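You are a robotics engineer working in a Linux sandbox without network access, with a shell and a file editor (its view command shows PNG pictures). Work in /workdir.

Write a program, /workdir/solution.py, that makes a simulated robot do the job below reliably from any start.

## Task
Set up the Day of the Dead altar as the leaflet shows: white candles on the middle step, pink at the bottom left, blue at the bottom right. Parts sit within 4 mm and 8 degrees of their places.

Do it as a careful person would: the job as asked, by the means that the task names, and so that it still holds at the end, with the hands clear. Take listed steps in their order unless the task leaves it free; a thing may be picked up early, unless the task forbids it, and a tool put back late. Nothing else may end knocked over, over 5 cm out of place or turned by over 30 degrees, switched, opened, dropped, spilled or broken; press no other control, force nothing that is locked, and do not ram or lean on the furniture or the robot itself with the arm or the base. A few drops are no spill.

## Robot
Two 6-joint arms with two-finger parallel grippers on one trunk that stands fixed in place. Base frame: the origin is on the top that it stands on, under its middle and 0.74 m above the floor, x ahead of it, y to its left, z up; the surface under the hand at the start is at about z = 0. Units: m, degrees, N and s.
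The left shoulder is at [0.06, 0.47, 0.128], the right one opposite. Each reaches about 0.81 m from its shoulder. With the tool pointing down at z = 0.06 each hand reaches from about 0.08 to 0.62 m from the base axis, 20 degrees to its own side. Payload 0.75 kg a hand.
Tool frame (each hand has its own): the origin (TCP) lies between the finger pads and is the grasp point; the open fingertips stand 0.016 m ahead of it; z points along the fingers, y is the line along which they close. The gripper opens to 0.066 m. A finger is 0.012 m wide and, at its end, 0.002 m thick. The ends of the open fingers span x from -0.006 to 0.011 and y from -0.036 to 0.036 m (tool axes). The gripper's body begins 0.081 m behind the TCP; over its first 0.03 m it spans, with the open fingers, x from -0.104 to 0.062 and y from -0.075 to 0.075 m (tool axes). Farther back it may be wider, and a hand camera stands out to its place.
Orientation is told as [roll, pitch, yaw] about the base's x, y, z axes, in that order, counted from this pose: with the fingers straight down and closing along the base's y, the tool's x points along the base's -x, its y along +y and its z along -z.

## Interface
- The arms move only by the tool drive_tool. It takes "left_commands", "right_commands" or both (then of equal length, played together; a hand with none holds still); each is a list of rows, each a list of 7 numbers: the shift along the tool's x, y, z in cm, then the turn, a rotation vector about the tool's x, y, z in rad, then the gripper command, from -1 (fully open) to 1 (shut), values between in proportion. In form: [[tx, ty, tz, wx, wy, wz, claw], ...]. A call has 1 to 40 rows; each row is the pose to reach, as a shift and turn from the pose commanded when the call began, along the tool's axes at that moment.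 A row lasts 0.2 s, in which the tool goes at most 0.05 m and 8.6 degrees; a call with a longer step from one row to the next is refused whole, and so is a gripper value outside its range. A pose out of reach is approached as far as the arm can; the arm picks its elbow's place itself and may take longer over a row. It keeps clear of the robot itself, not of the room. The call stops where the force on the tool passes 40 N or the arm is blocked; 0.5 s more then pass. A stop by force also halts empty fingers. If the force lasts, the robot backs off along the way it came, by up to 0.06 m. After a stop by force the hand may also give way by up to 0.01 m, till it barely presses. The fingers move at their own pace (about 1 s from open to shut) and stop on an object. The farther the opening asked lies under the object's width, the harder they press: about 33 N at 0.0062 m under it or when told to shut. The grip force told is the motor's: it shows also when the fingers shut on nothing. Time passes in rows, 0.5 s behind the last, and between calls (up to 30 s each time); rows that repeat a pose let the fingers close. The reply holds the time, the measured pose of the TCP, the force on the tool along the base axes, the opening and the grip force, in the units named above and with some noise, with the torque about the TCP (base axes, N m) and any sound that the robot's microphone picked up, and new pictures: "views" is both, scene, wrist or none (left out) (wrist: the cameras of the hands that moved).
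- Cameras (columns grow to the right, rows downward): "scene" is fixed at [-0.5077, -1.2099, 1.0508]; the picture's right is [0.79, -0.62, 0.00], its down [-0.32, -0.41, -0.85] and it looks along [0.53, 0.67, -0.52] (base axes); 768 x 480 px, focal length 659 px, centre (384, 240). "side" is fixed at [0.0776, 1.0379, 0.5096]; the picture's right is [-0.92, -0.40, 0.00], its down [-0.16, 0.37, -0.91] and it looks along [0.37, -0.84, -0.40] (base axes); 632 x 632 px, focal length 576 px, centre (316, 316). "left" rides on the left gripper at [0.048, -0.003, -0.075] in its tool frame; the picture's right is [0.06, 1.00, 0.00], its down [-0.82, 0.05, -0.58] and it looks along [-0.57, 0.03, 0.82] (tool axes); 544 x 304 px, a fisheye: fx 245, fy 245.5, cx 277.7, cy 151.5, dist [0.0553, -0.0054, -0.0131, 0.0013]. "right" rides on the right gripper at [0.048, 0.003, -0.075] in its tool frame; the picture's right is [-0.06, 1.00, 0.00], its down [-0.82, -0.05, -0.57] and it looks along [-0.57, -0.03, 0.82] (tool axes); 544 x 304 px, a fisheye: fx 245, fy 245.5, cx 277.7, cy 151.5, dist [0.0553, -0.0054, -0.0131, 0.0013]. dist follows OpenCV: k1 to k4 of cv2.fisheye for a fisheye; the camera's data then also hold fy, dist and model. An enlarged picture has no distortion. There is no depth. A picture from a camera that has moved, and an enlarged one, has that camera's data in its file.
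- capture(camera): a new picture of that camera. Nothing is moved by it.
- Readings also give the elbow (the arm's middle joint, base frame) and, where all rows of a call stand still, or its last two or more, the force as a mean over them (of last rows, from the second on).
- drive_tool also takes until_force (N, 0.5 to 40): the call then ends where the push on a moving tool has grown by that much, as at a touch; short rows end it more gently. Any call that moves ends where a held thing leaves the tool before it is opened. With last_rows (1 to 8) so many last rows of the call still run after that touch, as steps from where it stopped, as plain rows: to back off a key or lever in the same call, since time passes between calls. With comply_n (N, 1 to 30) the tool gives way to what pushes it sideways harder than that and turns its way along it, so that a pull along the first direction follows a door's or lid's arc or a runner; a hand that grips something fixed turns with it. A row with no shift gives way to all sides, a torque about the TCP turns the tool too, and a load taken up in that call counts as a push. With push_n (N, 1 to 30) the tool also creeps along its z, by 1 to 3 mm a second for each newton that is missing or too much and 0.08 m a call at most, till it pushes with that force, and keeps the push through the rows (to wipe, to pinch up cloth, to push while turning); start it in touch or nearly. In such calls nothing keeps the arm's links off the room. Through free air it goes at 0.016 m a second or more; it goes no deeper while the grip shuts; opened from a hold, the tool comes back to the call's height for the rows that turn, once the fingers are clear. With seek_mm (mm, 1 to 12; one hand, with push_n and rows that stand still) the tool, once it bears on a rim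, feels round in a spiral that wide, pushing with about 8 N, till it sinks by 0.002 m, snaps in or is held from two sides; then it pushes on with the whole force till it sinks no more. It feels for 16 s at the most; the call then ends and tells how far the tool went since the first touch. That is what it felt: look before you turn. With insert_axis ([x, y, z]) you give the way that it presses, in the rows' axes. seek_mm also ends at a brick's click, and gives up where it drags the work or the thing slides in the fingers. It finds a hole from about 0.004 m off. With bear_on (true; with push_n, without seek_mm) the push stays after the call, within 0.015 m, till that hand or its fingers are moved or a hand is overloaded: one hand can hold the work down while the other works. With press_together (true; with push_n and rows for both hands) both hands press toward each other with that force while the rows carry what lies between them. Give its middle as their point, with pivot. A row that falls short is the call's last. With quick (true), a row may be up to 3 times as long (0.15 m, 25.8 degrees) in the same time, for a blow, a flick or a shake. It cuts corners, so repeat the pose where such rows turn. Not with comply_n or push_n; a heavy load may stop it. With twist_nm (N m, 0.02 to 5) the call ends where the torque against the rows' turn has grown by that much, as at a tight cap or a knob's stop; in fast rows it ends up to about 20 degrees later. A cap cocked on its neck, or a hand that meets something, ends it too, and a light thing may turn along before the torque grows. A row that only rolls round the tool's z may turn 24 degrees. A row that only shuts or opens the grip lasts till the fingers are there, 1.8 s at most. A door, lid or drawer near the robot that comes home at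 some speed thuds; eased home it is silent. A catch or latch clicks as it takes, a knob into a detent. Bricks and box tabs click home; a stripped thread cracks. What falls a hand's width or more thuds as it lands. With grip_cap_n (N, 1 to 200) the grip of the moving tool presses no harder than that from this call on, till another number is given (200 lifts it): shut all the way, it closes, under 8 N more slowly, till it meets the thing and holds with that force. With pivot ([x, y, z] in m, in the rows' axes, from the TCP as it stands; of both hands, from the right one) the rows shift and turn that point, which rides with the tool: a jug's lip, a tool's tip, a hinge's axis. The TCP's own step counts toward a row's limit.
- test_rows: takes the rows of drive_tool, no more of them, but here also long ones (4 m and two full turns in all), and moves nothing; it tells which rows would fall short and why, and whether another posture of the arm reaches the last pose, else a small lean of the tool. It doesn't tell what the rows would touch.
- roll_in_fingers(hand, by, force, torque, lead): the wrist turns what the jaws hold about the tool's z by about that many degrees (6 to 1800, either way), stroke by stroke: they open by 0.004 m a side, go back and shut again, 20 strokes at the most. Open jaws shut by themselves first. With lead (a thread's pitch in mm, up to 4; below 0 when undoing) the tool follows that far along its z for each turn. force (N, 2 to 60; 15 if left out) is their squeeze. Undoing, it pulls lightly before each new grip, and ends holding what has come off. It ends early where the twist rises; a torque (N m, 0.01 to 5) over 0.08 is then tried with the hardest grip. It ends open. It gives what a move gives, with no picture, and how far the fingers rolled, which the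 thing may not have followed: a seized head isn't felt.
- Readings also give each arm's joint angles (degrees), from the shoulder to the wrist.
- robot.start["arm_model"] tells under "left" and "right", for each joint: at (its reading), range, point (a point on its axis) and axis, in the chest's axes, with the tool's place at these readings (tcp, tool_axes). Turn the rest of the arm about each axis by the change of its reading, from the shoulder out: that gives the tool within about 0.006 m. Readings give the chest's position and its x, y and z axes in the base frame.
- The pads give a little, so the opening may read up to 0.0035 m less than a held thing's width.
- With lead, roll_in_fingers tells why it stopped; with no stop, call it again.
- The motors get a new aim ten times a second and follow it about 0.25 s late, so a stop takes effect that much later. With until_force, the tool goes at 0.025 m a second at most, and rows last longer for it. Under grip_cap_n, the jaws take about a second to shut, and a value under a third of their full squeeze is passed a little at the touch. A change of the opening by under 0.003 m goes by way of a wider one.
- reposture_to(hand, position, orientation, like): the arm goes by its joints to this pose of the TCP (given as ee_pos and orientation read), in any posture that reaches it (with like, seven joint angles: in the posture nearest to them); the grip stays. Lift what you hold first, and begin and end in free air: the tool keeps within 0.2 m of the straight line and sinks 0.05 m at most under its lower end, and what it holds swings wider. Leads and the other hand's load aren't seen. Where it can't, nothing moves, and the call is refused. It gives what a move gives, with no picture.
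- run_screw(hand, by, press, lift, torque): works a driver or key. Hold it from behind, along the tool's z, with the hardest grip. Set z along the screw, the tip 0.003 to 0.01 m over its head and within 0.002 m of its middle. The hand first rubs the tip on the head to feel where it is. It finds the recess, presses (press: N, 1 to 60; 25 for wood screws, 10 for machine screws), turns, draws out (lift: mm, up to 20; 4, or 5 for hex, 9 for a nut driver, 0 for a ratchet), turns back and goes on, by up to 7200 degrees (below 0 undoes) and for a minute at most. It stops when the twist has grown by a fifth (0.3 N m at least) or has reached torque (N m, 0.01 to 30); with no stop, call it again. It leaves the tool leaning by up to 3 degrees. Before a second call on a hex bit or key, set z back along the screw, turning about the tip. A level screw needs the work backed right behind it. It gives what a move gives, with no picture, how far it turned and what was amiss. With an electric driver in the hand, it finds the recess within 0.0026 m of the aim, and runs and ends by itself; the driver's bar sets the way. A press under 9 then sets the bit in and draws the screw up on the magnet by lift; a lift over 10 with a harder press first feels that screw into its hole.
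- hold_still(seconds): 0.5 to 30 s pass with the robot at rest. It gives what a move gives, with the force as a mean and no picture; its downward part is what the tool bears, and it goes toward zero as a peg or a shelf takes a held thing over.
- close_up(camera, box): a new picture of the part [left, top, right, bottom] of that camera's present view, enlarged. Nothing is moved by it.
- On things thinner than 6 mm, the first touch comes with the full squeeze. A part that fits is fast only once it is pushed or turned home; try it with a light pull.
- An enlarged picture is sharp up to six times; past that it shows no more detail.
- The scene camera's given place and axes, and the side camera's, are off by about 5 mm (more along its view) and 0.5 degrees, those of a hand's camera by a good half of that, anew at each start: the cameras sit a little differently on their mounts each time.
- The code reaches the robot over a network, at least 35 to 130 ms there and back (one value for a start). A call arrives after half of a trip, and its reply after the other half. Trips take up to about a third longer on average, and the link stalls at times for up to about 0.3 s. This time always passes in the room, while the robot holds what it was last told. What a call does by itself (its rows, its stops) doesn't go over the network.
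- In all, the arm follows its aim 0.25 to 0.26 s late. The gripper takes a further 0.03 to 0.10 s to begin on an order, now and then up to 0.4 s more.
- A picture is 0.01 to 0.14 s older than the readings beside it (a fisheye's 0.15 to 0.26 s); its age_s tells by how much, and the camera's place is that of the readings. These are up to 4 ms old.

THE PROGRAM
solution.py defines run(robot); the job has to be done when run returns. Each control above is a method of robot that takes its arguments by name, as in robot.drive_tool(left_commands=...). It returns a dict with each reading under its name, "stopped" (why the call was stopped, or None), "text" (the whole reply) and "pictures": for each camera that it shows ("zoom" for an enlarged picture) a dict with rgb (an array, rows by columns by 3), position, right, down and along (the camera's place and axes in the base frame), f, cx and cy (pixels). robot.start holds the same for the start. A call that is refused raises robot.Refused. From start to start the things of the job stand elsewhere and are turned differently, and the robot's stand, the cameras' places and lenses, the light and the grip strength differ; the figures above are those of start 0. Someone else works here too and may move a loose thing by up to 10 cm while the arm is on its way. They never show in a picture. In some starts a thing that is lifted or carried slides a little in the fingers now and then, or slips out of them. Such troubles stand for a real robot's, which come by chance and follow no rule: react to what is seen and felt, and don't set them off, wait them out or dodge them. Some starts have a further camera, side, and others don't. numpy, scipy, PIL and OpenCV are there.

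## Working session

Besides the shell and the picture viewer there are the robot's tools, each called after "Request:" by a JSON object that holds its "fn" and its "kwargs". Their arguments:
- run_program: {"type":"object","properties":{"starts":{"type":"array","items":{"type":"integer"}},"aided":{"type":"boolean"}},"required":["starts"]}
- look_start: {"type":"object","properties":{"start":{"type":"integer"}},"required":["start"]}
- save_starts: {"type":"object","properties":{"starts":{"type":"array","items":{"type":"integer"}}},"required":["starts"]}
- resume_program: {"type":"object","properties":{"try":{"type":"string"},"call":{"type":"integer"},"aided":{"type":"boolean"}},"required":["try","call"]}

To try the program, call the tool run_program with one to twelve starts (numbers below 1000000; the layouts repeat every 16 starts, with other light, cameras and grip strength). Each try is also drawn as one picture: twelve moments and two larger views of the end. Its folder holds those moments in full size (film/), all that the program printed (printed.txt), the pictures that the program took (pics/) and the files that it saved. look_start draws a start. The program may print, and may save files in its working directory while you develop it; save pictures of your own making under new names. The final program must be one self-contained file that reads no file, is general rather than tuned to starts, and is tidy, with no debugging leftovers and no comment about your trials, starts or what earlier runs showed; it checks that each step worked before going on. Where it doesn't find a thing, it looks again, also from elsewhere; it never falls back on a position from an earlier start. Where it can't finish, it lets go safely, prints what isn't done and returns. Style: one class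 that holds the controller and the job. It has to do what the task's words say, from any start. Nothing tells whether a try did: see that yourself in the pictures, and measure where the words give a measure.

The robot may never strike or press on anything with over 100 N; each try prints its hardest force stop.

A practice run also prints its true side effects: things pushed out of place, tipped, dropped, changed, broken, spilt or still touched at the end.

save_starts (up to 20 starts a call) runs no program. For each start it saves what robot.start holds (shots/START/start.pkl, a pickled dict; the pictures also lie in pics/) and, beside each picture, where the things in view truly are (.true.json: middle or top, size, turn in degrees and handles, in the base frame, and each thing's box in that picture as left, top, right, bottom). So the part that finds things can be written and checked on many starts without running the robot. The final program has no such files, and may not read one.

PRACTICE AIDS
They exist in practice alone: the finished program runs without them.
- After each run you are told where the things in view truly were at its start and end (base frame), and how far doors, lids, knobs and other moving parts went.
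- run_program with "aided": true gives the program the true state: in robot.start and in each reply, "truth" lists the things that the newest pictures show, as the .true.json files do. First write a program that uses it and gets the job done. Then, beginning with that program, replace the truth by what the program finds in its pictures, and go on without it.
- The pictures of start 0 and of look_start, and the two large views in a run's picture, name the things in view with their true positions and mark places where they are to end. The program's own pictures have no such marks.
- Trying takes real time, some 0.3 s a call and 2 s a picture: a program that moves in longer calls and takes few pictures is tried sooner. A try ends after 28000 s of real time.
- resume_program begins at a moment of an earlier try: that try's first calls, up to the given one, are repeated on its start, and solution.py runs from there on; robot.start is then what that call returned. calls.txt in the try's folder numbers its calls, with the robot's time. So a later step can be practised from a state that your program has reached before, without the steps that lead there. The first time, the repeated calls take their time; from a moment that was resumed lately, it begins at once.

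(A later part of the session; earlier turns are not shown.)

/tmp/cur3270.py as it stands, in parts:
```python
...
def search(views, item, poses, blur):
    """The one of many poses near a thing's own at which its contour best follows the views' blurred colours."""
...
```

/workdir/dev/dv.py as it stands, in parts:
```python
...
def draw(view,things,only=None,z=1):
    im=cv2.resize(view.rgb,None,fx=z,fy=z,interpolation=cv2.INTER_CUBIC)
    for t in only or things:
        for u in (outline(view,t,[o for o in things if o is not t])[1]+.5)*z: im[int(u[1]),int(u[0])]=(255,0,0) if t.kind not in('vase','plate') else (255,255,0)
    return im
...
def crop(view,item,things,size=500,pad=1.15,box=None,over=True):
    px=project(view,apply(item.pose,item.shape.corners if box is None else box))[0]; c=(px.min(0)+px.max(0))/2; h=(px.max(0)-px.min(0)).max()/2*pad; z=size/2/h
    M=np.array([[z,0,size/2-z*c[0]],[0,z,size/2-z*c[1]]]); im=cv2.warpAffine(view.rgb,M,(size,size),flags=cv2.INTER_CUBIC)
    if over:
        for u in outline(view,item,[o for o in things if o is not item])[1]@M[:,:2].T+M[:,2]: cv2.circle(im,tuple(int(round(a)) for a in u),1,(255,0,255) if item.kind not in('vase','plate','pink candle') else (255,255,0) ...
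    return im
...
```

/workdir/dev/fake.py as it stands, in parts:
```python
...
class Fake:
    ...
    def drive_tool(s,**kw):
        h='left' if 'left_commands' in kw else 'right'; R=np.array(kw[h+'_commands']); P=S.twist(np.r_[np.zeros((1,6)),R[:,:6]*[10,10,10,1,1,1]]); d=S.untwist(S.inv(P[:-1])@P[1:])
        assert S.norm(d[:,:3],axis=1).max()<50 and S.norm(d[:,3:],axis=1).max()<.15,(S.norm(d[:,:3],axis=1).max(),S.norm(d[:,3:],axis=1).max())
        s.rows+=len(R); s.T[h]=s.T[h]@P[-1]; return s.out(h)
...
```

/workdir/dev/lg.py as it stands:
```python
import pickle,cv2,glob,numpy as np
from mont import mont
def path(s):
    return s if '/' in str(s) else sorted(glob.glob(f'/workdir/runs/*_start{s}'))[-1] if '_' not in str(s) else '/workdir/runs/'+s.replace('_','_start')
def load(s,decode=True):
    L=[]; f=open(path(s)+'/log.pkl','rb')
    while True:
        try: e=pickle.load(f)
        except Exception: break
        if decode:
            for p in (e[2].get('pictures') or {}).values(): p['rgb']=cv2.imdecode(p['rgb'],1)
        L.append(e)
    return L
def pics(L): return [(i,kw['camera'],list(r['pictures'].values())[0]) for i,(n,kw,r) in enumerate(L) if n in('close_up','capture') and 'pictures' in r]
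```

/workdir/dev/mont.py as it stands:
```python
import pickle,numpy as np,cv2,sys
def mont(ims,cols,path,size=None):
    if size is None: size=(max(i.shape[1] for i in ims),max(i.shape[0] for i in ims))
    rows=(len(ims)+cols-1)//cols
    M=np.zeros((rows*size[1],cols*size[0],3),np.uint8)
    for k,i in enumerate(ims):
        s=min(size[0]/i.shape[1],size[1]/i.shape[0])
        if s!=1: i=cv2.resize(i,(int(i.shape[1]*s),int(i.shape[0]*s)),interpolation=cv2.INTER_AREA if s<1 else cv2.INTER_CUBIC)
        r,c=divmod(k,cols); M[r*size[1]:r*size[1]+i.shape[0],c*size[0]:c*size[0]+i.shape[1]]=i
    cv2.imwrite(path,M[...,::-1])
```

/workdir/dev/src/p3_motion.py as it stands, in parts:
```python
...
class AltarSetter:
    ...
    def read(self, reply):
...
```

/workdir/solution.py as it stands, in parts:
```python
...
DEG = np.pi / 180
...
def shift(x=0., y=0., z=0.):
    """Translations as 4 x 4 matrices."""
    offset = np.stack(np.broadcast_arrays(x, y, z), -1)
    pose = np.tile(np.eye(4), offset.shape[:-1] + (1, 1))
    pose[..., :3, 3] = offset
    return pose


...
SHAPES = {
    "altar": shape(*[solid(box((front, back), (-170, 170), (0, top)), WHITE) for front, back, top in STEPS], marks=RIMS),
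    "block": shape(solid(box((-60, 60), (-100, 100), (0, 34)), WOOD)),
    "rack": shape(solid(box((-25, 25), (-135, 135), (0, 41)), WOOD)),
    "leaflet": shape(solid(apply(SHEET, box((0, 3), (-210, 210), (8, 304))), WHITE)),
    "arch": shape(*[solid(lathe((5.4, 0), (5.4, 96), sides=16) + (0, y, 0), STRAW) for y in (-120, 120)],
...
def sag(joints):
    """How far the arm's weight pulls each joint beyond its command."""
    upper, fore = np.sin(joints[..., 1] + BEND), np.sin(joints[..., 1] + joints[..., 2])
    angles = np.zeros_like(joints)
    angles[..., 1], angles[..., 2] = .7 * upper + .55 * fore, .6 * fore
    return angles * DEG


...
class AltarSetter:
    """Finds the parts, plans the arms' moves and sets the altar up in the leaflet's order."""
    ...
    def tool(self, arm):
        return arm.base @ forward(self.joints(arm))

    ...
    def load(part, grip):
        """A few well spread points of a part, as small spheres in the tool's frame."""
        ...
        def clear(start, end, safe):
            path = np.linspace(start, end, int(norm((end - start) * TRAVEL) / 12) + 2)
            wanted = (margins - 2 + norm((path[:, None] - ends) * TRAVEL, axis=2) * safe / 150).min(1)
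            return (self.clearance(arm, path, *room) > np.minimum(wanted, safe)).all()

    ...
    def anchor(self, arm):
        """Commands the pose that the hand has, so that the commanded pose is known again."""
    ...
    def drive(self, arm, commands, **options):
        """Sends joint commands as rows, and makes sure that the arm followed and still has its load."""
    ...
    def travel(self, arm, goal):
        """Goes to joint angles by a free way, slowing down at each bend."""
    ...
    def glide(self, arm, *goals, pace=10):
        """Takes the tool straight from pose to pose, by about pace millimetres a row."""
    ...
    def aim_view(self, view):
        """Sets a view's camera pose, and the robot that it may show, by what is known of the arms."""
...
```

Request:
{"fn": "run_program", "kwargs": {"starts": [16,17,21,23], "aided": true}}

```text
start 16: the program ran to its end; ended at 1124 s after 441 calls; force stops 0; side effects: none; picture: runs/010_start16/film.png
truly, at the start (base frame, m): wooden cross middle [0.46, -0.274, 0.084], turned -62.0 degrees; clay candlestick middle [0.356, 0.316, 0.022], turned 100.0 degrees; altar candle middle [0.359, -0.242, 0.052], turned -62.0 degrees; clay candlestick middle [0.117, 0.228, 0.022], turned 128.0 degrees; altar candle middle [0.405, -0.331, 0.052], turned -62.0 degrees; clay candlestick middle [0.297, 0.457, 0.022], turned -173.0 degrees; altar candle middle [0.429, -0.375, 0.052], turned -62.0 degrees; clay candlestick middle [0.199, 0.293, 0.022], turned 178.0 degrees; altar candle middle [0.382, -0.287, 0.052], turned -62.0 degrees; bud vase middle [0.293, 0.538, 0.029], turned 17.0 degrees; paper marigold middle [0.536, -0.383, 0.013], turned 163.0 degrees; bud vase middle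 [0.407, 0.502, 0.029], turned -172.0 degrees; paper marigold middle [0.666, -0.046, 0.014], turned 90.0 degrees; cane arch middle [0.507, 0.428, 0.117], turned -91.0 degrees; vine ring middle [0.6, 0.125, 0.008], turned 144.0 degrees; gourd bowl middle [0.212, -0.315, 0.021], turned 22.0 degrees
truly, at the end (base frame, m): wooden cross middle [0.46, 0.07, 0.136], turned 89.0 degrees; clay candlestick middle [0.376, 0.166, 0.081], turned 72.0 degrees; altar candle middle [0.376, 0.167, 0.127], turned 43.0 degrees; clay candlestick middle [0.374, -0.024, 0.081], turned -127.0 degrees; altar candle middle [0.375, -0.024, 0.127], turned 57.0 degrees; clay candlestick middle [0.281, 0.205, 0.049], turned 142.0 degrees; altar candle middle [0.281, 0.205, 0.095], turned -107.0 degrees; clay candlestick middle [0.279, -0.064, 0.049], turned 149.0 degrees; altar candle middle [0.279, -0.064, 0.095], turned -25.0 degrees; bud vase middle [0.451, 0.139, 0.12], turned 112.0 degrees; paper marigold middle [0.452, 0.14, 0.157], turned -167.0 degrees; bud vase middle [0.452, -0.001, 0.12], turned -96.0 degrees; paper marigold middle [0.666, -0.046, 0.014], turned 90.0 degrees; cane arch middle [0.49, 0.07, 0.169], turned -90.0 degrees; vine ring middle [0.375, 0.071, 0.067], turned -159.0 degrees; gourd bowl middle [0.375, 0.071, 0.088], turned 125.0 degrees
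real 1230 cpu 74

start 17: the program ran to its end; ended at 1030 s after 392 calls; force stops 0; side effects: none; picture: runs/010_start17/film.png
truly, at the start (base frame, m): wooden cross middle [0.377, -0.361, 0.084], turned -103.0 degrees; clay candlestick middle [0.108, 0.091, 0.022], turned 124.0 degrees; altar candle middle [0.32, -0.272, 0.052], turned -103.0 degrees; clay candlestick middle [0.22, 0.5, 0.022], turned -151.0 degrees; altar candle middle [0.298, -0.369, 0.052], turned -103.0 degrees; clay candlestick middle [0.193, 0.366, 0.022], turned 25.0 degrees; altar candle middle [0.287, -0.418, 0.052], turned -103.0 degrees; clay candlestick middle [0.131, 0.267, 0.022], turned -70.0 degrees; altar candle middle [0.309, -0.32, 0.052], turned -103.0 degrees; bud vase middle [0.041, 0.214, 0.029], turned -98.0 degrees; paper marigold middle [0.51, -0.081, 0.014], turned 84.0 degrees; bud vase middle [0.3, 0.456, 0.029], turned -33.0 degrees; paper marigold middle [0.197, -0.186, 0.027], turned 140.0 degrees; cane arch middle [0.412, 0.345, 0.117], turned -89.0 degrees; vine ring middle [0.309, 0.297, 0.008], turned 109.0 degrees; gourd bowl middle [0.179, -0.329, 0.021], turned 28.0 degrees
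truly, at the end (base frame, m): wooden cross middle [0.36, 0.02, 0.136], turned -90.0 degrees; clay candlestick middle [0.274, -0.078, 0.083], turned 165.0 degrees; altar candle middle [0.276, 0.113, 0.105], turned -103.0 degrees; clay candlestick middle [0.22, 0.5, 0.022], turned -151.0 degrees; altar candle middle [0.275, -0.075, 0.129], turned -92.0 degrees; clay candlestick middle [0.193, 0.366, 0.022], turned 25.0 degrees; altar candle middle [0.182, 0.156, 0.073], turned -138.0 degrees; clay candlestick middle [0.195, 0.297, 0.022], turned -80.0 degrees; altar candle middle [0.181, -0.115, 0.073], turned -65.0 degrees; bud vase middle [0.352, 0.091, 0.12], turned 48.0 degrees; paper marigold middle [0.51, -0.081, 0.014], turned 84.0 degrees; bud vase middle [0.365, 0.522, 0.021], turned -59.0 degrees; paper marigold middle [0.352, 0.092, 0.157], turned -56.0 degrees; cane arch middle [0.413, 0.345, 0.117], turned -90.0 degrees; vine ring middle [0.275, 0.022, 0.067], turned -144.0 degrees; gourd bowl middle [0.275, 0.022, 0.088], turned 137.0 degrees
real 1164 cpu 146

start 21: the program ran to its end; ended at 1272 s after 512 calls; force stops 0; side effects: none; picture: runs/010_start21/film.png
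truly, at the start (base frame, m): wooden cross middle [0.575, -0.126, 0.084], turned -96.0 degrees; clay candlestick middle [0.385, 0.576, 0.022], turned 71.0 degrees; altar candle middle [0.507, -0.044, 0.052], turned -96.0 degrees; clay candlestick middle [0.384, 0.43, 0.022], turned 96.0 degrees; altar candle middle [0.497, -0.144, 0.052], turned -96.0 degrees; clay candlestick middle [0.5, 0.275, 0.022], turned 90.0 degrees; altar candle middle [0.492, -0.193, 0.052], turned -96.0 degrees; clay candlestick middle [0.165, 0.363, 0.022], turned -25.0 degrees; altar candle middle [0.502, -0.094, 0.052], turned -96.0 degrees; bud vase middle [0.399, 0.339, 0.029], turned -29.0 degrees; paper marigold middle [0.189, -0.248, 0.014], turned 142.0 degrees; bud vase middle [0.21, 0.524, 0.029], turned 176.0 degrees; paper marigold middle [0.203, -0.127, 0.014], turned 88.0 degrees; cane arch middle [0.482, 0.473, 0.117], turned -87.0 degrees; vine ring middle [0.134, 0.26, 0.008], turned 178.0 degrees; gourd bowl middle [0.31, -0.367, 0.021], turned 169.0 degrees
truly, at the end (base frame, m): wooden cross middle [0.41, 0.12, 0.136], turned 90.0 degrees; clay candlestick middle [0.326, 0.026, 0.081], turned -14.0 degrees; altar candle middle [0.326, 0.026, 0.127], turned -117.0 degrees; clay candlestick middle [0.231, 0.255, 0.049], turned 83.0 degrees; altar candle middle [0.324, 0.213, 0.105], turned -20.0 degrees; clay candlestick middle [0.5, 0.275, 0.022], turned 90.0 degrees; altar candle middle [0.231, 0.255, 0.095], turned 32.0 degrees; clay candlestick middle [0.23, -0.017, 0.049], turned -146.0 degrees; altar candle middle [0.23, -0.017, 0.095], turned -58.0 degrees; bud vase middle [0.417, 0.345, 0.029], turned -28.0 degrees; paper marigold middle [0.657, 0.132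, 0.014], turned 99.0 degrees; bud vase middle [0.402, 0.189, 0.12], turned -79.0 degrees; paper marigold middle [0.203, -0.127, 0.014], turned 88.0 degrees; cane arch middle [0.443, 0.12, 0.169], turned -90.0 degrees; vine ring middle [0.326, 0.122, 0.067], turned 56.0 degrees; gourd bowl middle [0.327, 0.122, 0.088], turned -74.0 degrees
real 1421 cpu 160

start 23: the program ran to its end; ended at 1178 s after 470 calls; force stops 0; side effects: none; picture: runs/010_start23/film.png
truly, at the start (base frame, m): wooden cross middle [0.552, -0.365, 0.084], turned -86.0 degrees; clay candlestick middle [0.146, 0.252, 0.022], turned 54.0 degrees; altar candle middle [0.472, -0.295, 0.052], turned -86.0 degrees; clay candlestick middle [0.148, 0.35, 0.022], turned -149.0 degrees; altar candle middle [0.479, -0.395, 0.052], turned -86.0 degrees; clay candlestick middle [0.276, 0.181, 0.022], turned 69.0 degrees; altar candle middle [0.482, -0.445, 0.052], turned -86.0 degrees; clay candlestick middle [0.406, 0.473, 0.022], turned -127.0 degrees; altar candle middle [0.476, -0.345, 0.052], turned -86.0 degrees; bud vase middle [0.062, 0.244, 0.029], turned 23.0 degrees; paper marigold middle [0.562, -0.196, 0.014], turned 176.0 degrees; bud vase middle [0.389, 0.191, 0.029], turned 52.0 degrees; paper marigold middle [0.364, -0.379, 0.014], turned 149.0 degrees; cane arch middle [0.523, 0.322, 0.117], turned -97.0 degrees; vine ring middle [0.641, -0.077, 0.008], turned 155.0 degrees; gourd bowl middle [0.251, -0.347, 0.021], turned -50.0 degrees
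truly, at the end (base frame, m): wooden cross middle [0.46, -0.03, 0.136], turned -90.0 degrees; clay candlestick middle [0.28, 0.106, 0.049], turned 26.0 degrees; altar candle middle [0.375, 0.066, 0.127], turned 2.0 degrees; clay candlestick middle [0.28, -0.167, 0.049], turned 79.0 degrees; altar candle middle [0.375, -0.126, 0.127], turned -117.0 degrees; clay candlestick middle [0.375, 0.065, 0.081], turned 55.0 degrees; altar candle middle [0.28, 0.107, 0.095], turned 16.0 degrees; clay candlestick middle [0.375, -0.126, 0.081], turned 114.0 degrees; altar candle middle [0.281, -0.166, 0.095], turned -40.0 degrees; bud vase middle [0.45, 0.04, 0.12], turned -67.0 degrees; paper marigold middle [0.574, -0.198, 0.014], turned 179.0 degrees; bud vase middle [0.452, -0.101, 0.12], turned 159.0 degrees; paper marigold middle [0.452, 0.041, 0.157], turned 92.0 degrees; cane arch middle [0.493, -0.03, 0.169], turned -90.0 degrees; vine ring middle [0.641, -0.077, 0.008], turned 155.0 degrees; gourd bowl middle [0.376, -0.03, 0.08], turned 49.0 degrees
real 1267 cpu 89
```

```bash
cd /workdir/runs; for s in 16 17 21 23; do echo == $s; grep -B2 -E "TROUBLE|CRASH" 010_start$s/notes.txt | grep -v -E "^--|register|CHECK" | cut -c1-220; grep '!!' 010_start$s/notes.txt | cut -c1-250; done
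```

```text
== 16
189 529   placed 0.52 [ 0.82 -0.11  2.61] [-0.61  0.04]
189 529 TROUBLE no plan marigold
== 17
77 228 move arch left -15.51 True [416.26 342.93 115.74] 35.53
80 240   before grasp 0.14 [0.19 0.09 0.02]
80 240 TROUBLE the arch is no longer where it was
128 355   at grasp [-1.19  0.09  0.09 -0.03  0.12 -0.06]
129 357   width 42.80 44
130 360 TROUBLE no free way for the left arm
158 468 move marigold right -26.13 True [511.72 -84.07  14.15] 80.00
159 472 TROUBLE no free way for the right arm
217 628    settle [ 0.74 -0.16 -0.47] [ 0.29  0.52 -0.82 -0.54  0.77  0.8 ]
218 630   dipped -0.56 [[-1.01  0.33  2.44]]
218 630 TROUBLE the ring does not go in
242 698   before grasp 0.00 [0. 0. 0.]
242 698 TROUBLE the candlestick is no longer where it was
274 765   before grasp 0.00 [0. 0. 0.]
274 765 TROUBLE the candlestick is no longer where it was
274 765 move candlestick left -14.85 True [134.57 267.15  22.86] 20.00
277 772   before grasp 0.00 [0. 0. 0.]
277 772 TROUBLE the candlestick is no longer where it was
== 21
148 419   at grasp [-0.79 -0.23  0.79  0.26 -0.3   0.06]
149 421   width 42.80 44
150 424 TROUBLE no free way for the left arm
152 459 move marigold left -27.69 True [ 204.06 -125.57   13.18] 70.00
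153 465 TROUBLE no free way for the left arm
271 747    settle [-0.53 -0.33  1.69] [-0.11 -0.35  0.11  0.03 -0.04 -0.11]
272 749   dipped 3.15 [[-0.88 -0.68  6.15]]
272 749 TROUBLE the candlestick does not go in
== 23
200 564 move marigold right -40.30 True [ 563.81 -194.63   13.77] 100.00
205 588   before grasp 0.26 [ 2.29 -0.02  0.16]
205 588 TROUBLE the marigold is no longer where it was
205 588 TROUBLE no plan ring
```

```bash
cd /workdir/runs; grep -v -E "back|CHECK|seek" 010_start16/notes.txt | awk '/move arch/{f=1} f' | head -70 | tr -s ' '
```

```text
59 155 move arch left -16.77 True [500.51 430.22 115.61] 41.41
62 191 register left 0.93 [-0.06 0.22 -0.36 -0.01 0.05 -0. ]
62 191 before grasp 0.78 [0.39 1.33 0.56]
63 194 at grasp [-1.32 1.02 0.07 -0.33 -0.06 0.07]
64 196 width 9.60 11
67 206 register left 0.95 [ 0.26 0.06 0.49 -0.03 0.01 -0.06]
68 206 register right 0.84 [ 0.04 0.13 0.08 0.03 -0.02 -0.01]
68 206 measure 0.84 [ 0.6 -0.33 -0.85 0.76 0.27 0.17]
70 208 register left 0.91 [ 0.33 -0.02 0.32 0.04 0.03 -0.02]
71 208 register right 0.83 [-0.03 0.08 0.21 0.06 0.05 -0.05]
71 208 measure 0.81 [-0.29 0.12 0.05 -0.01 0.21 -0.07]
71 208 settle [ 0.18 0.28 -3.87 0.22 0.28 -3.54] [ 0.03 -0.12 0.87 -0.04 -0.66 0.12]
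72 210 settle [-1.04 -0.03 -0.93 -1.37 -0.03 -0.67] [-0.03 0.13 -0.13 -0.02 0.22 -0.17]
73 212 settle [ 0.58 -0.67 -1.44 0.13 -0.68 -0.73] [-0.2 0.22 -0.17 0.36 -0.01 -0.27]
74 215 settle [0.29 1.1 2.45 1.25 1.11 2.23] [ 0.26 0.08 -0.56 -0.34 0.48 0.44]
75 217 settle [-2.44 0.76 -4.28 -2.75 0.75 -3.28] [-0.05 0.04 0.47 -0.04 0. -0.17]
76 219 settle [ 1.82 -1.95 4.84 1.87 -1.95 3.3 ] [-0.01 0.02 -0.6 -0.01 0.05 -0.02]
77 221 settle [ 0.14 -0.49 -1.87 -1.24 -0.5 -1.52] [-0.25 -0.13 0.51 0.46 -0.41 -0.54]
79 225 dipped -5.44 [[-0.62 0.98 17.27]
 [-0.3 0.97 19.86]]
80 228 lowered [[-1.3 0.75 -2.18]
 [ 0.61 0.75 -1.19]]
83 233 register left 0.96 [-0.04 -0.25 0.5 0.02 -0.01 -0.09]
84 233 register right 0.78 [-0.32 0.05 0.16 0.02 0.01 -0.01]
84 233 placed 0.49 [ 0.76 0.4 -6.79] [-0.82 -0.05]
84 233 move cross right -22.02 False [ 460.2 -270.55 83.52] 0.00
88 252 before grasp 0.99 [ 0.66 -0.06 -0.7 ]
89 255 at grasp [ 0.73 0.01 2.13 -0.06 0.24 0.02]
90 257 width 11.00 12
97 288 register left 0.80 [-0.44 -0.39 -0.1 0.02 -0.02 0.07]
98 288 register right 0.64 [-0.06 0.23 -0.31 0.02 -0.08 0.02]
98 288 measure 0.80 [ 0.48 -0.17 -2.36 0.91 -0.06 0.35]
99 290 at grasp [-1.87 2.03 0.34 -0.17 -0.44 -0.38]
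100 292 width 14.90 16
108 319 register right 0.68 [-0.17 0.08 0.24 0.01 -0. -0.05]
108 319 measure 0.77 [ 0.18 -0.11 -0.8 -0.01 -0.72 -0.14]
111 321 register right 0.69 [-0.09 0.09 0.05 0.02 -0.02 -0.07]
111 321 measure 0.81 [-0.02 -0. 0.08 0.07 0.02 -0.04]
111 321 settle [-0.61 0.2 -2.22] [ 0.05 0.22 -0.29 -0.74 0.08 0.34]
112 324 settle [ 0.44 0.15 -0.1 ] [-0.02 0.11 -0.04 0.17 0.23 -0.31]
113 326 settle [-1.03 0.19 -0.16] [-0.09 -0.21 0.45 0.28 -0.12 -0.39]
114 328 settle [ 1.2 -0.81 0.85] [ 0.07 0.15 -0.37 -0.04 -0.02 0.22]
115 330 settle [-0.12 -0.23 -0.43] [-0.03 0.07 -0.04 -0.01 0.02 0. ]
116 332 dipped -6.18 [[-0.66 0.1 17.82]]
117 335 lowered [[-0.79 -0.28 -3. ]]
121 340 register right 0.70 [-0.13 0.3 -0.03 0. -0.02 -0.03]
121 340 placed 0.59 [ 0.16 -0.4 -0.41] [0.08 0.13]
121 340 move vase left -16.95 True [286.59 539.68 29.89] 40.00
126 368 before grasp 0.99 [0.91 0.44 0.24]
127 372 at grasp [-1.94 0.74 -0.44 -0.13 -0.15 -0.2 ]
128 374 width 43.70 44
132 395 register left 0.62 [-0.27 0.35 -0.48 -0.02 0.05 0.02]
133 395 register right 0.76 [ 0.07 -0.02 -0.05 0. 0.06 -0.02]
133 395 measure 0.76 [-0.76 -0.42 0.28 0.16 -0.26 0.19]
135 397 register left 0.71 [-0.33 0.18 -0.53 0.01 0.09 0.04]
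136 397 register right 0.74 [ 0.01 0.01 -0.13 -0.01 0.03 0. ]
136 397 measure 0.71 [-0.04 -0.03 0.42 -0.02 -0.42 0. ]
136 397 settle [-0.25 0.44 -2.88] [ 0.08 0.39 -0.27 -0.72 0.36 0.55]
137 400 settle [-1.74 -0.33 -1.3 ] [-0.22 0. 0.21 0.16 0.06 -0.39]
138 402 settle [ 0.57 -0.69 0.85] [-0.11 -0. 0.02 0.67 -0.11 -0.9 ]
139 404 settle [ 0.44 0.34 -0.01] [ 0.15 -0.03 0.02 -0.24 -0.16 0.22]
140 406 dipped -3.22 [[-0.3 0.38 -0.22]]
143 411 register left 0.80 [ 0.08 -0.16 -0.08 -0.12 0.04 0. ]
144 411 register right 0.79 [-0.08 0.06 -0.17 -0.02 -0.02 0.01]
144 411 placed 0.91 [-0.12 -0.06 -0.24] [0.12 0.03]
144 411 move vase left -19.75 True [400.26 505.43 29.11] 50.00
148 427 register left 0.64 [-0.28 -0.29 -0.06 -0.06 -0.07 0.01]
148 427 before grasp 0.88 [-0.12 -0.28 -0.14]
149 431 at grasp [ 2.34 -0.12 -0.05 0.02 0.17 0.05]
150 433 width 43.90 44
```

```bash
cd /workdir/dev; cat > x2.py <<'E'

    def work(self):
        out=[]
        for arm in self.arms:
            self.anchor(arm)
            self.glide(arm, shift(z=max(0, 340 - self.tool(arm)[2, 3])) @ self.tool(arm), pace=20)
        arm=self.arms[0]; self.floor=240
        rng=np.random.default_rng(int(abs(arm.reading[0])*1e6))
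        self.travel(arm,np.array([-55,25,45,0,75,0])*DEG)
        b=np.array([.25,.85,.6,.45,.35,.35])*DEG
        for i in range(240):
            mode=i//80; q=arm.reading; c=q-sag(q); a=rng.uniform(-1,1,6)*(b+(.6,1.2,.9)[mode]*DEG)
            self.drive(arm,[[c+a]*3,[c,c+a,c,c],[c,c+a,c+a,c+a/2,c+a/2]][mode]); out.append((mode,a,arm.reading-q))
        _pickle.dump(out,open('out.pkl','wb'))
E
cat src/p*.py x2.py tail.py > ../solution.py; echo "_RESUME=''" >> ../solution.py
cat >> dv.py <<'E'
class _U(pickle.Unpickler):
    def persistent_load(self,k): return SHAPES[k]
def snaps(run):
    f=open(lg.path(run)+'/snap.pkl','rb'); S=[]
    while True:
        try: S.append(_U(f).load())
        except EOFError: return S
_logs={}
def revive(run,S):
    if run not in _logs: _logs.clear(); _logs[run]=lg.load(run,False)
    L=_logs[run]; A=AltarSetter(Record(start=pickle.load(open('/workdir/shots/0/start.pkl','rb'))))
    for a,b in zip(A.arms,S['arms']): vars(a).update(b)
    A.things,A.altar,A.table,A.floor=S['things'],S['altar'],S['table'],0
    for v in S['views']:
        v.rgb=cv2.GaussianBlur(cv2.imdecode(list(L[v.n][2]['pictures'].values())[0]['rgb'],1),(0,0),.6); p=v.pose; A.aim_view(v); v.pose=p
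    return A,S['views'],S['part']
def snap(run,n,k=-1): return revive(run,[S for S in snaps(run) if S['n']==n][k])
E
cat > sn.py <<'E'
from dv import *
ims=[]
for a in sys.argv[1:]:
    run,n,*m=a.split(':'); A,V,p=snap(run,int(n))
    ims+=[draw(v,A.things) if m or p is None else crop(v,p,A.things,400,1.6) for v in V]
mont(ims,min(4,len(ims)),'/tmp/a.png',(440,440))
E
python sn.py 010_17:80:f 010_17:242:f 010_17:277:f 010_23:205 010_16:111:f 010_16:84:f
```

```text
(no output)
```

Request:
{"fn": "run_program", "kwargs": {"starts": [16,17], "aided": true}}

```text
start 16: the program ran to its end; ended at 337 s after 245 calls; force stops 0; side effects: none; picture: runs/011_start16/film.png
truly, at the start (base frame, m): wooden cross middle [0.46, -0.274, 0.084], turned -62.0 degrees; clay candlestick middle [0.356, 0.316, 0.022], turned 100.0 degrees; altar candle middle [0.359, -0.242, 0.052], turned -62.0 degrees; clay candlestick middle [0.117, 0.228, 0.022], turned 128.0 degrees; altar candle middle [0.405, -0.331, 0.052], turned -62.0 degrees; clay candlestick middle [0.297, 0.457, 0.022], turned -173.0 degrees; altar candle middle [0.429, -0.375, 0.052], turned -62.0 degrees; clay candlestick middle [0.199, 0.293, 0.022], turned 178.0 degrees; altar candle middle [0.382, -0.287, 0.052], turned -62.0 degrees; bud vase middle [0.293, 0.538, 0.029], turned 17.0 degrees; paper marigold middle [0.536, -0.383, 0.013], turned 163.0 degrees; bud vase middle [0.407, 0.502, 0.029], turned -172.0 degrees; paper marigold middle [0.666, -0.046, 0.014], turned 90.0 degrees; cane arch middle [0.507, 0.428, 0.117], turned -91.0 degrees; vine ring middle [0.6, 0.125, 0.008], turned 144.0 degrees; gourd bowl middle [0.212, -0.315, 0.021], turned 22.0 degrees
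truly, at the end (base frame, m): wooden cross middle [0.46, -0.274, 0.084], turned -62.0 degrees; clay candlestick middle [0.356, 0.316, 0.022], turned 100.0 degrees; altar candle middle [0.359, -0.242, 0.052], turned -62.0 degrees; clay candlestick middle [0.117, 0.228, 0.022], turned 128.0 degrees; altar candle middle [0.405, -0.331, 0.052], turned -62.0 degrees; clay candlestick middle [0.297, 0.457, 0.022], turned -173.0 degrees; altar candle middle [0.429, -0.375, 0.052], turned -62.0 degrees; clay candlestick middle [0.199, 0.293, 0.022], turned 178.0 degrees; altar candle middle [0.382, -0.287, 0.052], turned -62.0 degrees; bud vase middle [0.293, 0.538, 0.029], turned 17.0 degrees; paper marigold middle [0.536, -0.383, 0.013], turned 163.0 degrees; bud vase middle [0.407, 0.502, 0.029], turned -172.0 degrees; paper marigold middle [0.666, -0.046, 0.014], turned 90.0 degrees; cane arch middle [0.507, 0.428, 0.117], turned -91.0 degrees; vine ring middle [0.6, 0.125, 0.008], turned 144.0 degrees; gourd bowl middle [0.212, -0.315, 0.021], turned 22.0 degrees
real 150 cpu 1

start 17: the program ran to its end; ended at 355 s after 245 calls; force stops 0; side effects: none; picture: runs/011_start17/film.png
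truly, at the start (base frame, m): wooden cross middle [0.377, -0.361, 0.084], turned -103.0 degrees; clay candlestick middle [0.108, 0.091, 0.022], turned 124.0 degrees; altar candle middle [0.32, -0.272, 0.052], turned -103.0 degrees; clay candlestick middle [0.22, 0.5, 0.022], turned -151.0 degrees; altar candle middle [0.298, -0.369, 0.052], turned -103.0 degrees; clay candlestick middle [0.193, 0.366, 0.022], turned 25.0 degrees; altar candle middle [0.287, -0.418, 0.052], turned -103.0 degrees; clay candlestick middle [0.131, 0.267, 0.022], turned -70.0 degrees; altar candle middle [0.309, -0.32, 0.052], turned -103.0 degrees; bud vase middle [0.041, 0.214, 0.029], turned -98.0 degrees; paper marigold middle [0.51, -0.081, 0.014], turned 84.0 degrees; bud vase middle [0.3, 0.456, 0.029], turned -33.0 degrees; paper marigold middle [0.197, -0.186, 0.027], turned 140.0 degrees; cane arch middle [0.412, 0.345, 0.117], turned -89.0 degrees; vine ring middle [0.309, 0.297, 0.008], turned 109.0 degrees; gourd bowl middle [0.179, -0.329, 0.021], turned 28.0 degrees
truly, at the end (base frame, m): wooden cross middle [0.377, -0.361, 0.084], turned -103.0 degrees; clay candlestick middle [0.108, 0.091, 0.022], turned 124.0 degrees; altar candle middle [0.32, -0.272, 0.052], turned -103.0 degrees; clay candlestick middle [0.22, 0.5, 0.022], turned -151.0 degrees; altar candle middle [0.298, -0.369, 0.052], turned -103.0 degrees; clay candlestick middle [0.193, 0.366, 0.022], turned 25.0 degrees; altar candle middle [0.287, -0.418, 0.052], turned -103.0 degrees; clay candlestick middle [0.131, 0.267, 0.022], turned -70.0 degrees; altar candle middle [0.309, -0.32, 0.052], turned -103.0 degrees; bud vase middle [0.041, 0.214, 0.029], turned -98.0 degrees; paper marigold middle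 [0.51, -0.081, 0.014], turned 84.0 degrees; bud vase middle [0.3, 0.456, 0.029], turned -33.0 degrees; paper marigold middle [0.197, -0.186, 0.027], turned 140.0 degrees; cane arch middle [0.412, 0.345, 0.117], turned -89.0 degrees; vine ring middle [0.309, 0.297, 0.008], turned 109.0 degrees; gourd bowl middle [0.179, -0.329, 0.021], turned 28.0 degrees
real 159 cpu 1
```

View /tmp/a.png

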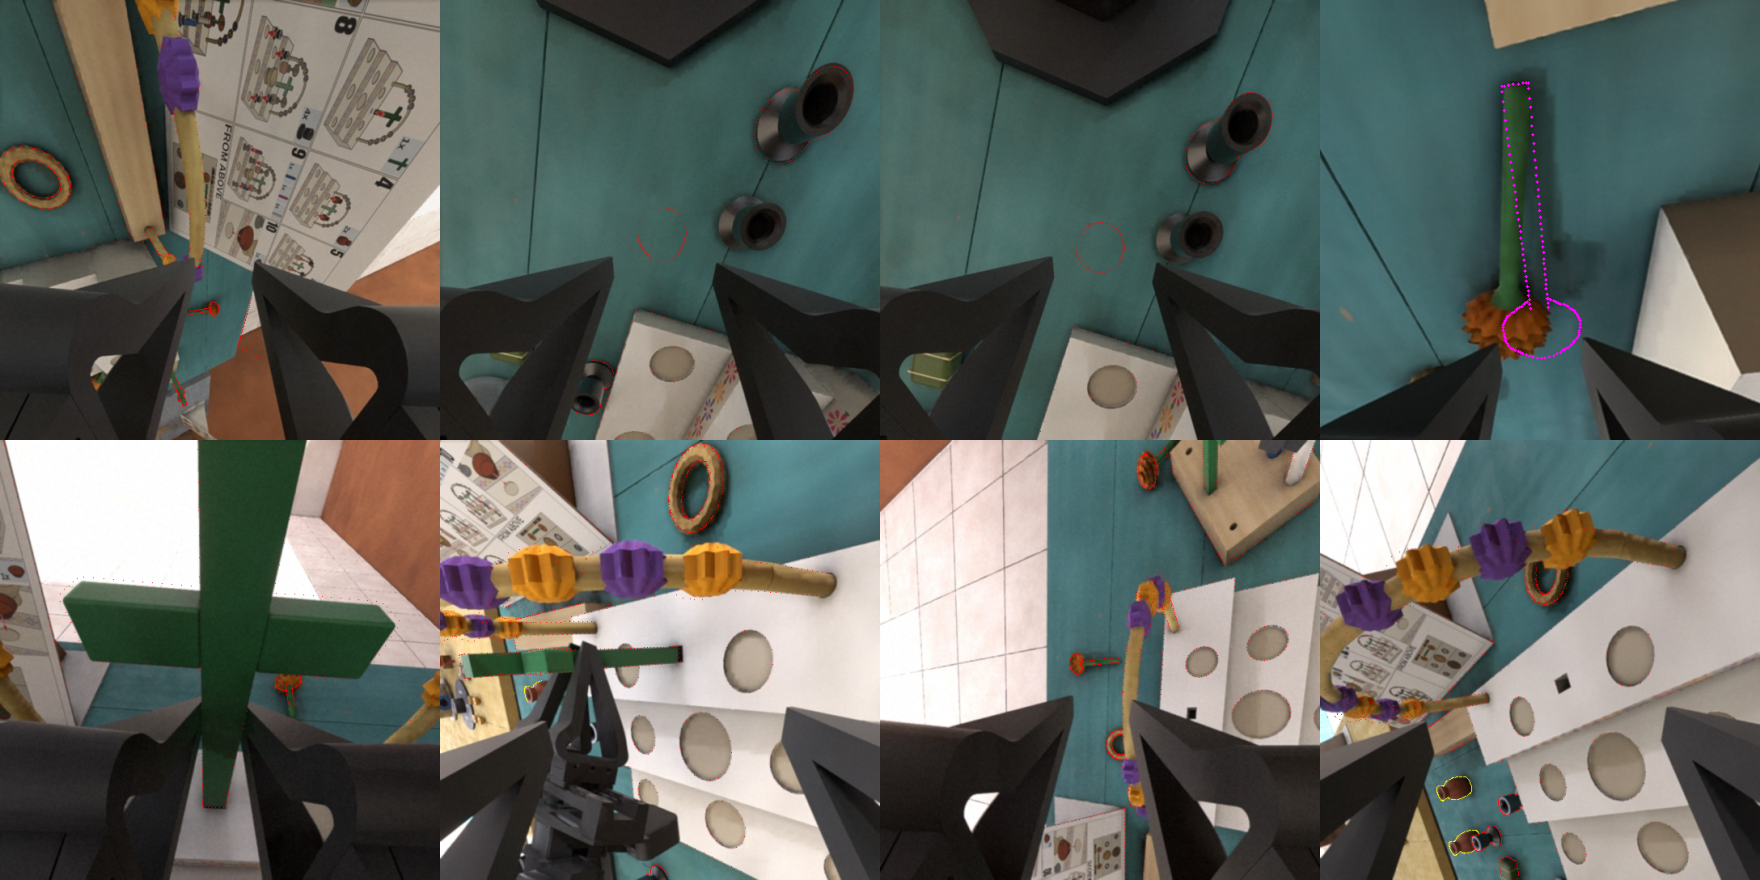

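```bash
cd /workdir/dev; cat > /tmp/v.py <<'E'
import sys; sys.path.insert(0,'/workdir/dev')
from dv import *
ims=[]
D=[pickle.load(open(f'/workdir/runs/011_start{s}/out.pkl','rb')) for s in (16,17)]
for mode in range(3):
    for j in range(6):
        im=np.full((280,280,3),255,'u1'); im[-1]=im[:,-1]=0
        for g in np.arange(0,2,.25): im[:,int(g*135)]=225; im[250-int(g*135)]=225
        for d,c in zip(D,((255,0,0),(0,0,255))):
            for m,a,dq in d:
                if m==mode: cv2.circle(im,(int(abs(a[j])/DEG*135),int(250-dq[j]*np.sign(a[j])/DEG*135)),2,c,-1 if a[j]>0 else 1)
        ims.append(im)
mont(ims,6,'/tmp/a.png')
E
python /tmp/v.py
```

```text
(no output)
```

View /tmp/a.png

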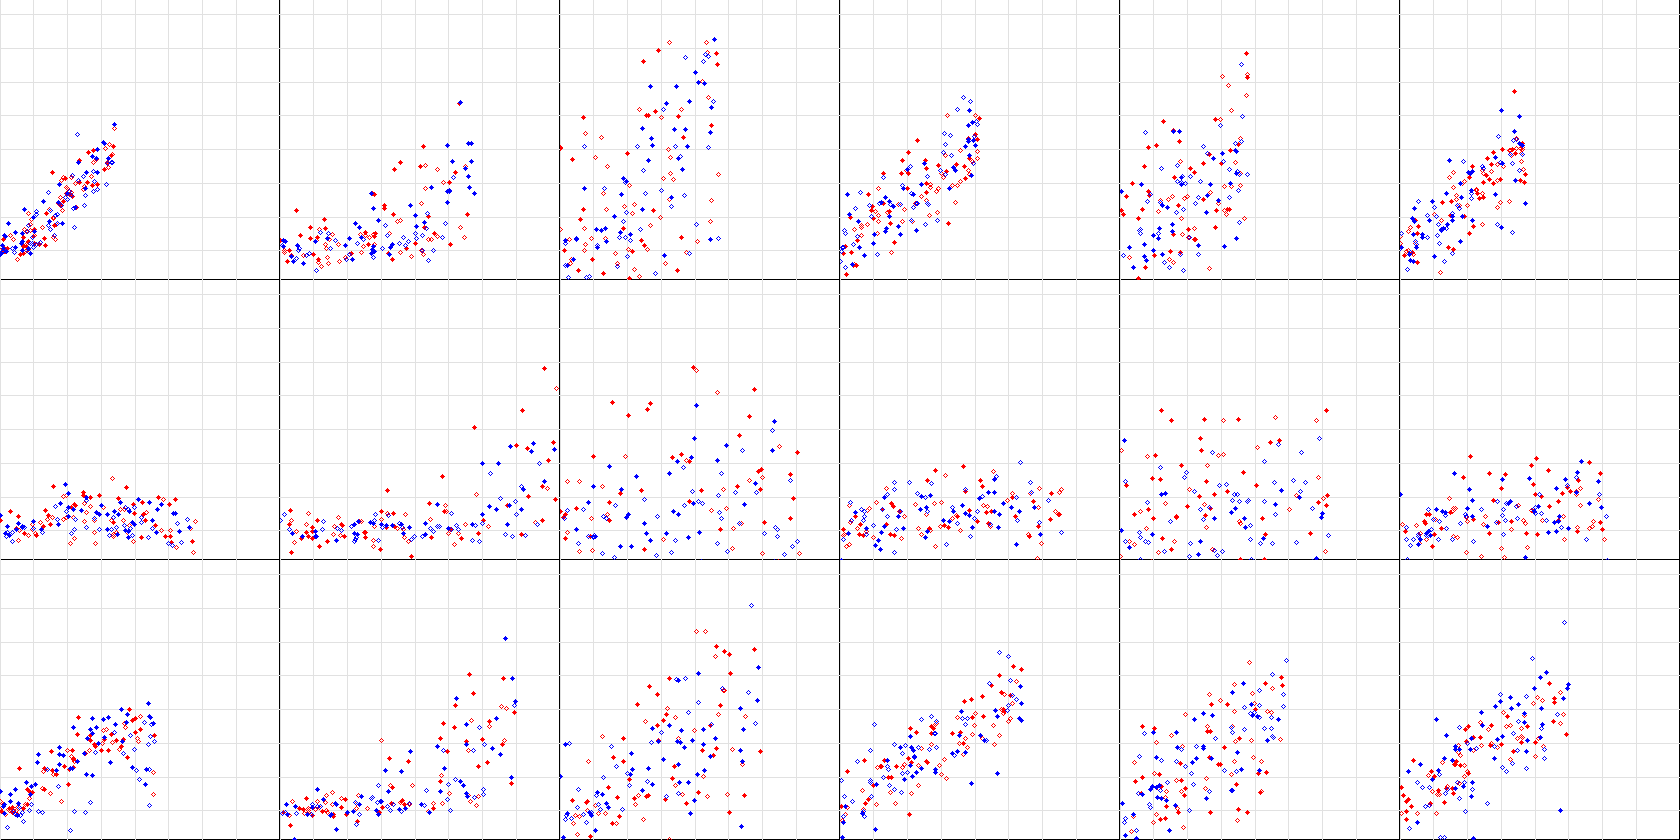

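```bash
cd /workdir/dev; cat > /tmp/v.py <<'E'
import sys,re; sys.path.insert(0,'/workdir/dev')
from dv import *
L=lg.load('011_16',False); A=AltarSetter(Record(start=L[0][2])); D=pickle.load(open('/workdir/runs/011_start16/out.pkl','rb'))
print(L[-1][2]['text'][:900]); print(L[-1][2]['left_ee_pos'],L[-1][2]['left_orientation'],list(L[-1][2]))
Q=[];J=[]
for n,kw,r in L[-241:]:
    A.read(r); Q.append(A.arms[0].reading/DEG); J.append(np.delete(eval(re.search(r'left_joint angles: (.*)',r['text']).group(1)),2))
Q=np.array(Q);J=np.array(J); print((Q-J).mean(0),(Q-J).std(0))
a=np.array([d[1] for d in D])/DEG
for i in range(0,14): print(a[i],np.diff(Q,axis=0)[i],np.diff(J,axis=0)[i])
for m in (0,1):
    X=np.c_[a[80*m:80*m+80],np.ones(80)]; Y=np.diff(Q,axis=0)[80*m:80*m+80]; B=np.linalg.lstsq(X,Y,rcond=None)[0]; print(B.T,(Y-X@B).std(0),Q[80*m+40])
E
python /tmp/v.py
```

```text
time: 337.4
left_ee_pos: [0.4381, 0.0331, 0.1131]
left_orientation: [1.0, -12.5, -48.2]
left_wrist_force: [4.4, -4.0, 1.7]
left_wrist_torque: [0.1, -0.03, 0.0]
left_width: 0.066
left_grasp_force: 0.0
left_joint angles: [49.5, 39.1, 0.0, 53.8, -1.3, 74.8, 1.6]
left_elbow: [0.2131, 0.2908, 0.3232]
right_ee_pos: [0.3691, -0.3125, 0.3378]
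right_orientation: [-0.6, 0.9, 0.1]
right_wrist_force: [0.2, 0.1, 0.9]
right_wrist_torque: [0.0, -0.01, -0.02]
right_width: 0.066
right_grasp_force: 0.2
right_joint angles: [27.1, 2.6, 0.0, 65.4, -0.1, 113.2, 26.8]
right_elbow: [0.1249, -0.4369, 0.4251]
left joints allow a turn about the tool's z of: [170.0, -170.0]
chest position: [-0.0, 0.0001, 0.1281]
chest axes: [[1.0, 0.0, 0.0], [0.0, 1.0, 0.0], [0.0, 0.0, 1.0]]
[0.4381, 0.0331, 0.1131] [1.0, -12.5, -48.2] ['stopped', 'text', 'time', 'left_ee_pos', 'left_orientation', 'left_wrist_force', 'left_wrist_torque', 'left_width', 'left_grasp_force', 'left_joint angles', 'left_elbow', 'right_ee_pos', 'right_orientation', 'right_wrist_force', 'right_wrist_torque', 'right_width', 'right_grasp_force', 'right_joint angles', 'right_elbow', "left joints allow a turn about the tool's z of", 'chest position', 'chest axes', 'truth', 'pictures']
[-109.89   -0.13    0.18   -0.49   -0.1    -1.07] [4.36 0.06 0.11 2.96 0.08 5.63]
[ 0.52 -1.16 -0.51 -1.02 -0.94  0.54] [ 0.41 -0.6  -0.   -0.73 -1.3   0.62] [-0.4 -0.5 -0.1  0.7 -1.3 -0.6]
[ 0.25 -0.89 -0.75  0.33 -0.94  0.09] [ 0.1  -0.22 -0.24  0.34 -1.15 -0.02] [-0.1 -0.2 -0.2 -0.3 -1.1  0. ]
[ 0.41  0.15 -0.81 -0.84 -0.46 -0.61] [ 0.18  0.1  -0.37 -0.48 -0.23 -0.42] [-0.2  0.  -0.2  0.4 -0.4  0.4]
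[-0.25  0.83 -0.55  0.04 -0.76 -0.42] [-0.11 -0.07  0.15  0.03 -1.29 -0.38] [ 0.1  0.   0.   0.1 -1.1  0.4]
[-0.01 -0.97 -0.18  0.07 -0.77 -0.57] [ 0.    0.05 -0.16  0.24 -0.29 -0.45] [ 0.   0.   0.  -0.3 -0.4  0.5]
[-0.69 -0.37 -0.08 -0.29 -0.4  -0.21] [-0.65 -0.08  0.1  -0.21 -0.54 -0.26] [ 0.6  0.  -0.1  0.2 -0.5  0.2]
[-0.85  1.26  0.92 -0.46  0.14 -0.82] [-0.9   0.5   0.83 -0.21  0.23 -0.74] [1.  0.4 1.1 0.2 0.1 0.7]
[ 0.18 -0.27 -0.78  0.64  0.81  0.31] [-0.02 -0.07  0.1   0.49  0.3   0.35] [ 0.  -0.1  0.  -0.5  0.4 -0.3]
[ 0.48  1.26  1.17  0.64 -0.4   0.14] [ 0.53  0.04  2.06  0.43 -0.88  0.17] [-0.5  0.1  1.9 -0.4 -0.8 -0.1]
[ 0.66  0.81 -0.59  0.95  0.25  0.74] [ 0.72 -0.03  0.2   0.83 -0.25  0.52] [-0.8  0.1  0.2 -0.8 -0.3 -0.7]
[-0.4   0.7   0.47  0.45  0.82  0.57] [-0.24  0.1   0.16  0.57  0.74  0.42] [ 0.3  0.   0.2 -0.5  0.8 -0.4]
[ 0.39 -1.05 -1.1   0.12 -0.89 -0.3 ] [ 0.58  0.   -1.13 -0.12 -0.48  0.16] [-0.6 -0.1 -1.   0.  -0.6 -0.1]
[-0.84  0.25 -1.17 -0.16 -0.39 -0.86] [-0.7  -0.03 -0.56 -0.11 -0.39 -0.83] [ 0.7  0.1 -0.6  0.2 -0.4  0.8]
[-0.13 -1.06 -0.07 -0.16  0.62  0.13] [ 0.07  0.03 -0.08 -0.17  0.64  0.12] [ 0.  -0.1  0.   0.   0.6  0. ]
[[ 0.82 -0.01 -0.02  0.07 -0.02  0.   -0.01]
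 [-0.03  0.25  0.01 -0.02 -0.03 -0.01  0.06]
 [ 0.07  0.11  0.8  -0.    0.09  0.01  0.04]
 [ 0.01 -0.03  0.01  0.76  0.06 -0.01  0.05]
 [-0.03 -0.04 -0.05 -0.04  0.81 -0.02  0.05]
 [ 0.03 -0.   -0.    0.06 -0.02  0.79 -0.01]] [0.1  0.19 0.49 0.15 0.34 0.14] [-56.5   25.34  43.83   3.55  69.67  -1.39]
[[ 0.08 -0.01  0.02 -0.    0.01  0.02  0.03]
 [ 0.01  0.15  0.04  0.02 -0.01 -0.04  0.03]
 [ 0.02 -0.03  0.07 -0.03 -0.05  0.08  0.11]
 [ 0.01  0.02  0.    0.12  0.01 -0.02  0.01]
 [-0.03  0.01  0.07  0.05  0.17 -0.04  0.01]
 [-0.02 -0.04  0.01  0.01  0.    0.14  0.08]] [0.12 0.21 0.49 0.14 0.38 0.14] [-56.71  33.14  37.56  -0.99  82.84  -2.12]
```

```bash
cd /workdir/dev; cat > x2.py <<'E'

    def work(self):
        out=[]
        for arm in self.arms:
            self.anchor(arm)
            self.glide(arm, shift(z=max(0, 340 - self.tool(arm)[2, 3])) @ self.tool(arm), pace=20)
        arm=self.arms[0]; self.floor=240
        self.travel(arm,np.array([0,25,45,0,110,0])*DEG)
        def go(mode,rows,**o):
            r=self.robot.drive_tool(left_commands=[[*x,0,0,0,-1] for x in rows],**o); self.read(r); out.append((mode,np.r_[self.tool(arm)[:3,3],arm.reading/DEG,r['left_wrist_force'],r['time']]))
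        for i in range(12): go('zero',[(0,0,0)]*2)
        for i in range(12): go('tiny',[(0,0,.001*(-1)**i)]*2)
        for i in range(12): go('small',[(0,0,.03*(-1)**i)]*2)
        for i in range(12): go('small1',[(0,0,.03*(-1)**i)])
        for i in range(12): go('loop',[(0,0,-.5),(0,0,-1),(0,0,-.5),(0,0,0),(0,0,0)])
        for i in range(12): go('looplong',[(0,0,-.5),(0,0,-1),(0,0,-.5)]+[(0,0,0)]*12)
        for i in range(20): go('stepx',[(.03,0,0)]*2)
        for i in range(20): go('stepy',[(0,.03,0)]*2)
        _pickle.dump(out,open('out.pkl','wb'))
E
cat src/p*.py x2.py tail.py > ../solution.py; echo "_RESUME=''" >> ../solution.py
```

```text
(no output)
```

Request:
{"fn": "run_program", "kwargs": {"starts": [16], "aided": true}}

```text
start 16: the program ran to its end; ended at 151 s after 117 calls; force stops 0; side effects: none; picture: runs/012_start16/film.png
truly, at the start (base frame, m): wooden cross middle [0.46, -0.274, 0.084], turned -62.0 degrees; clay candlestick middle [0.356, 0.316, 0.022], turned 100.0 degrees; altar candle middle [0.359, -0.242, 0.052], turned -62.0 degrees; clay candlestick middle [0.117, 0.228, 0.022], turned 128.0 degrees; altar candle middle [0.405, -0.331, 0.052], turned -62.0 degrees; clay candlestick middle [0.297, 0.457, 0.022], turned -173.0 degrees; altar candle middle [0.429, -0.375, 0.052], turned -62.0 degrees; clay candlestick middle [0.199, 0.293, 0.022], turned 178.0 degrees; altar candle middle [0.382, -0.287, 0.052], turned -62.0 degrees; bud vase middle [0.293, 0.538, 0.029], turned 17.0 degrees; paper marigold middle [0.536, -0.383, 0.013], turned 163.0 degrees; bud vase middle [0.407, 0.502, 0.029], turned -172.0 degrees; paper marigold middle [0.666, -0.046, 0.014], turned 90.0 degrees;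 cane arch middle [0.507, 0.428, 0.117], turned -91.0 degrees; vine ring middle [0.6, 0.125, 0.008], turned 144.0 degrees; gourd bowl middle [0.212, -0.315, 0.021], turned 22.0 degrees
truly, at the end (base frame, m): wooden cross middle [0.46, -0.274, 0.084], turned -62.0 degrees; clay candlestick middle [0.356, 0.316, 0.022], turned 100.0 degrees; altar candle middle [0.359, -0.242, 0.052], turned -62.0 degrees; clay candlestick middle [0.117, 0.228, 0.022], turned 128.0 degrees; altar candle middle [0.405, -0.331, 0.052], turned -62.0 degrees; clay candlestick middle [0.297, 0.457, 0.022], turned -173.0 degrees; altar candle middle [0.429, -0.375, 0.052], turned -62.0 degrees; clay candlestick middle [0.199, 0.293, 0.022], turned 178.0 degrees; altar candle middle [0.382, -0.287, 0.052], turned -62.0 degrees; bud vase middle [0.293, 0.538, 0.029], turned 17.0 degrees; paper marigold middle [0.536, -0.383, 0.013], turned 163.0 degrees; bud vase middle [0.407, 0.502, 0.029], turned -172.0 degrees; paper marigold middle [0.666, -0.046, 0.014], turned 90.0 degrees; cane arch middle [0.507, 0.428, 0.117], turned -91.0 degrees; vine ring middle [0.6, 0.125, 0.008], turned 144.0 degrees; gourd bowl middle [0.212, -0.315, 0.021], turned 22.0 degrees
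real 69 cpu 1
```

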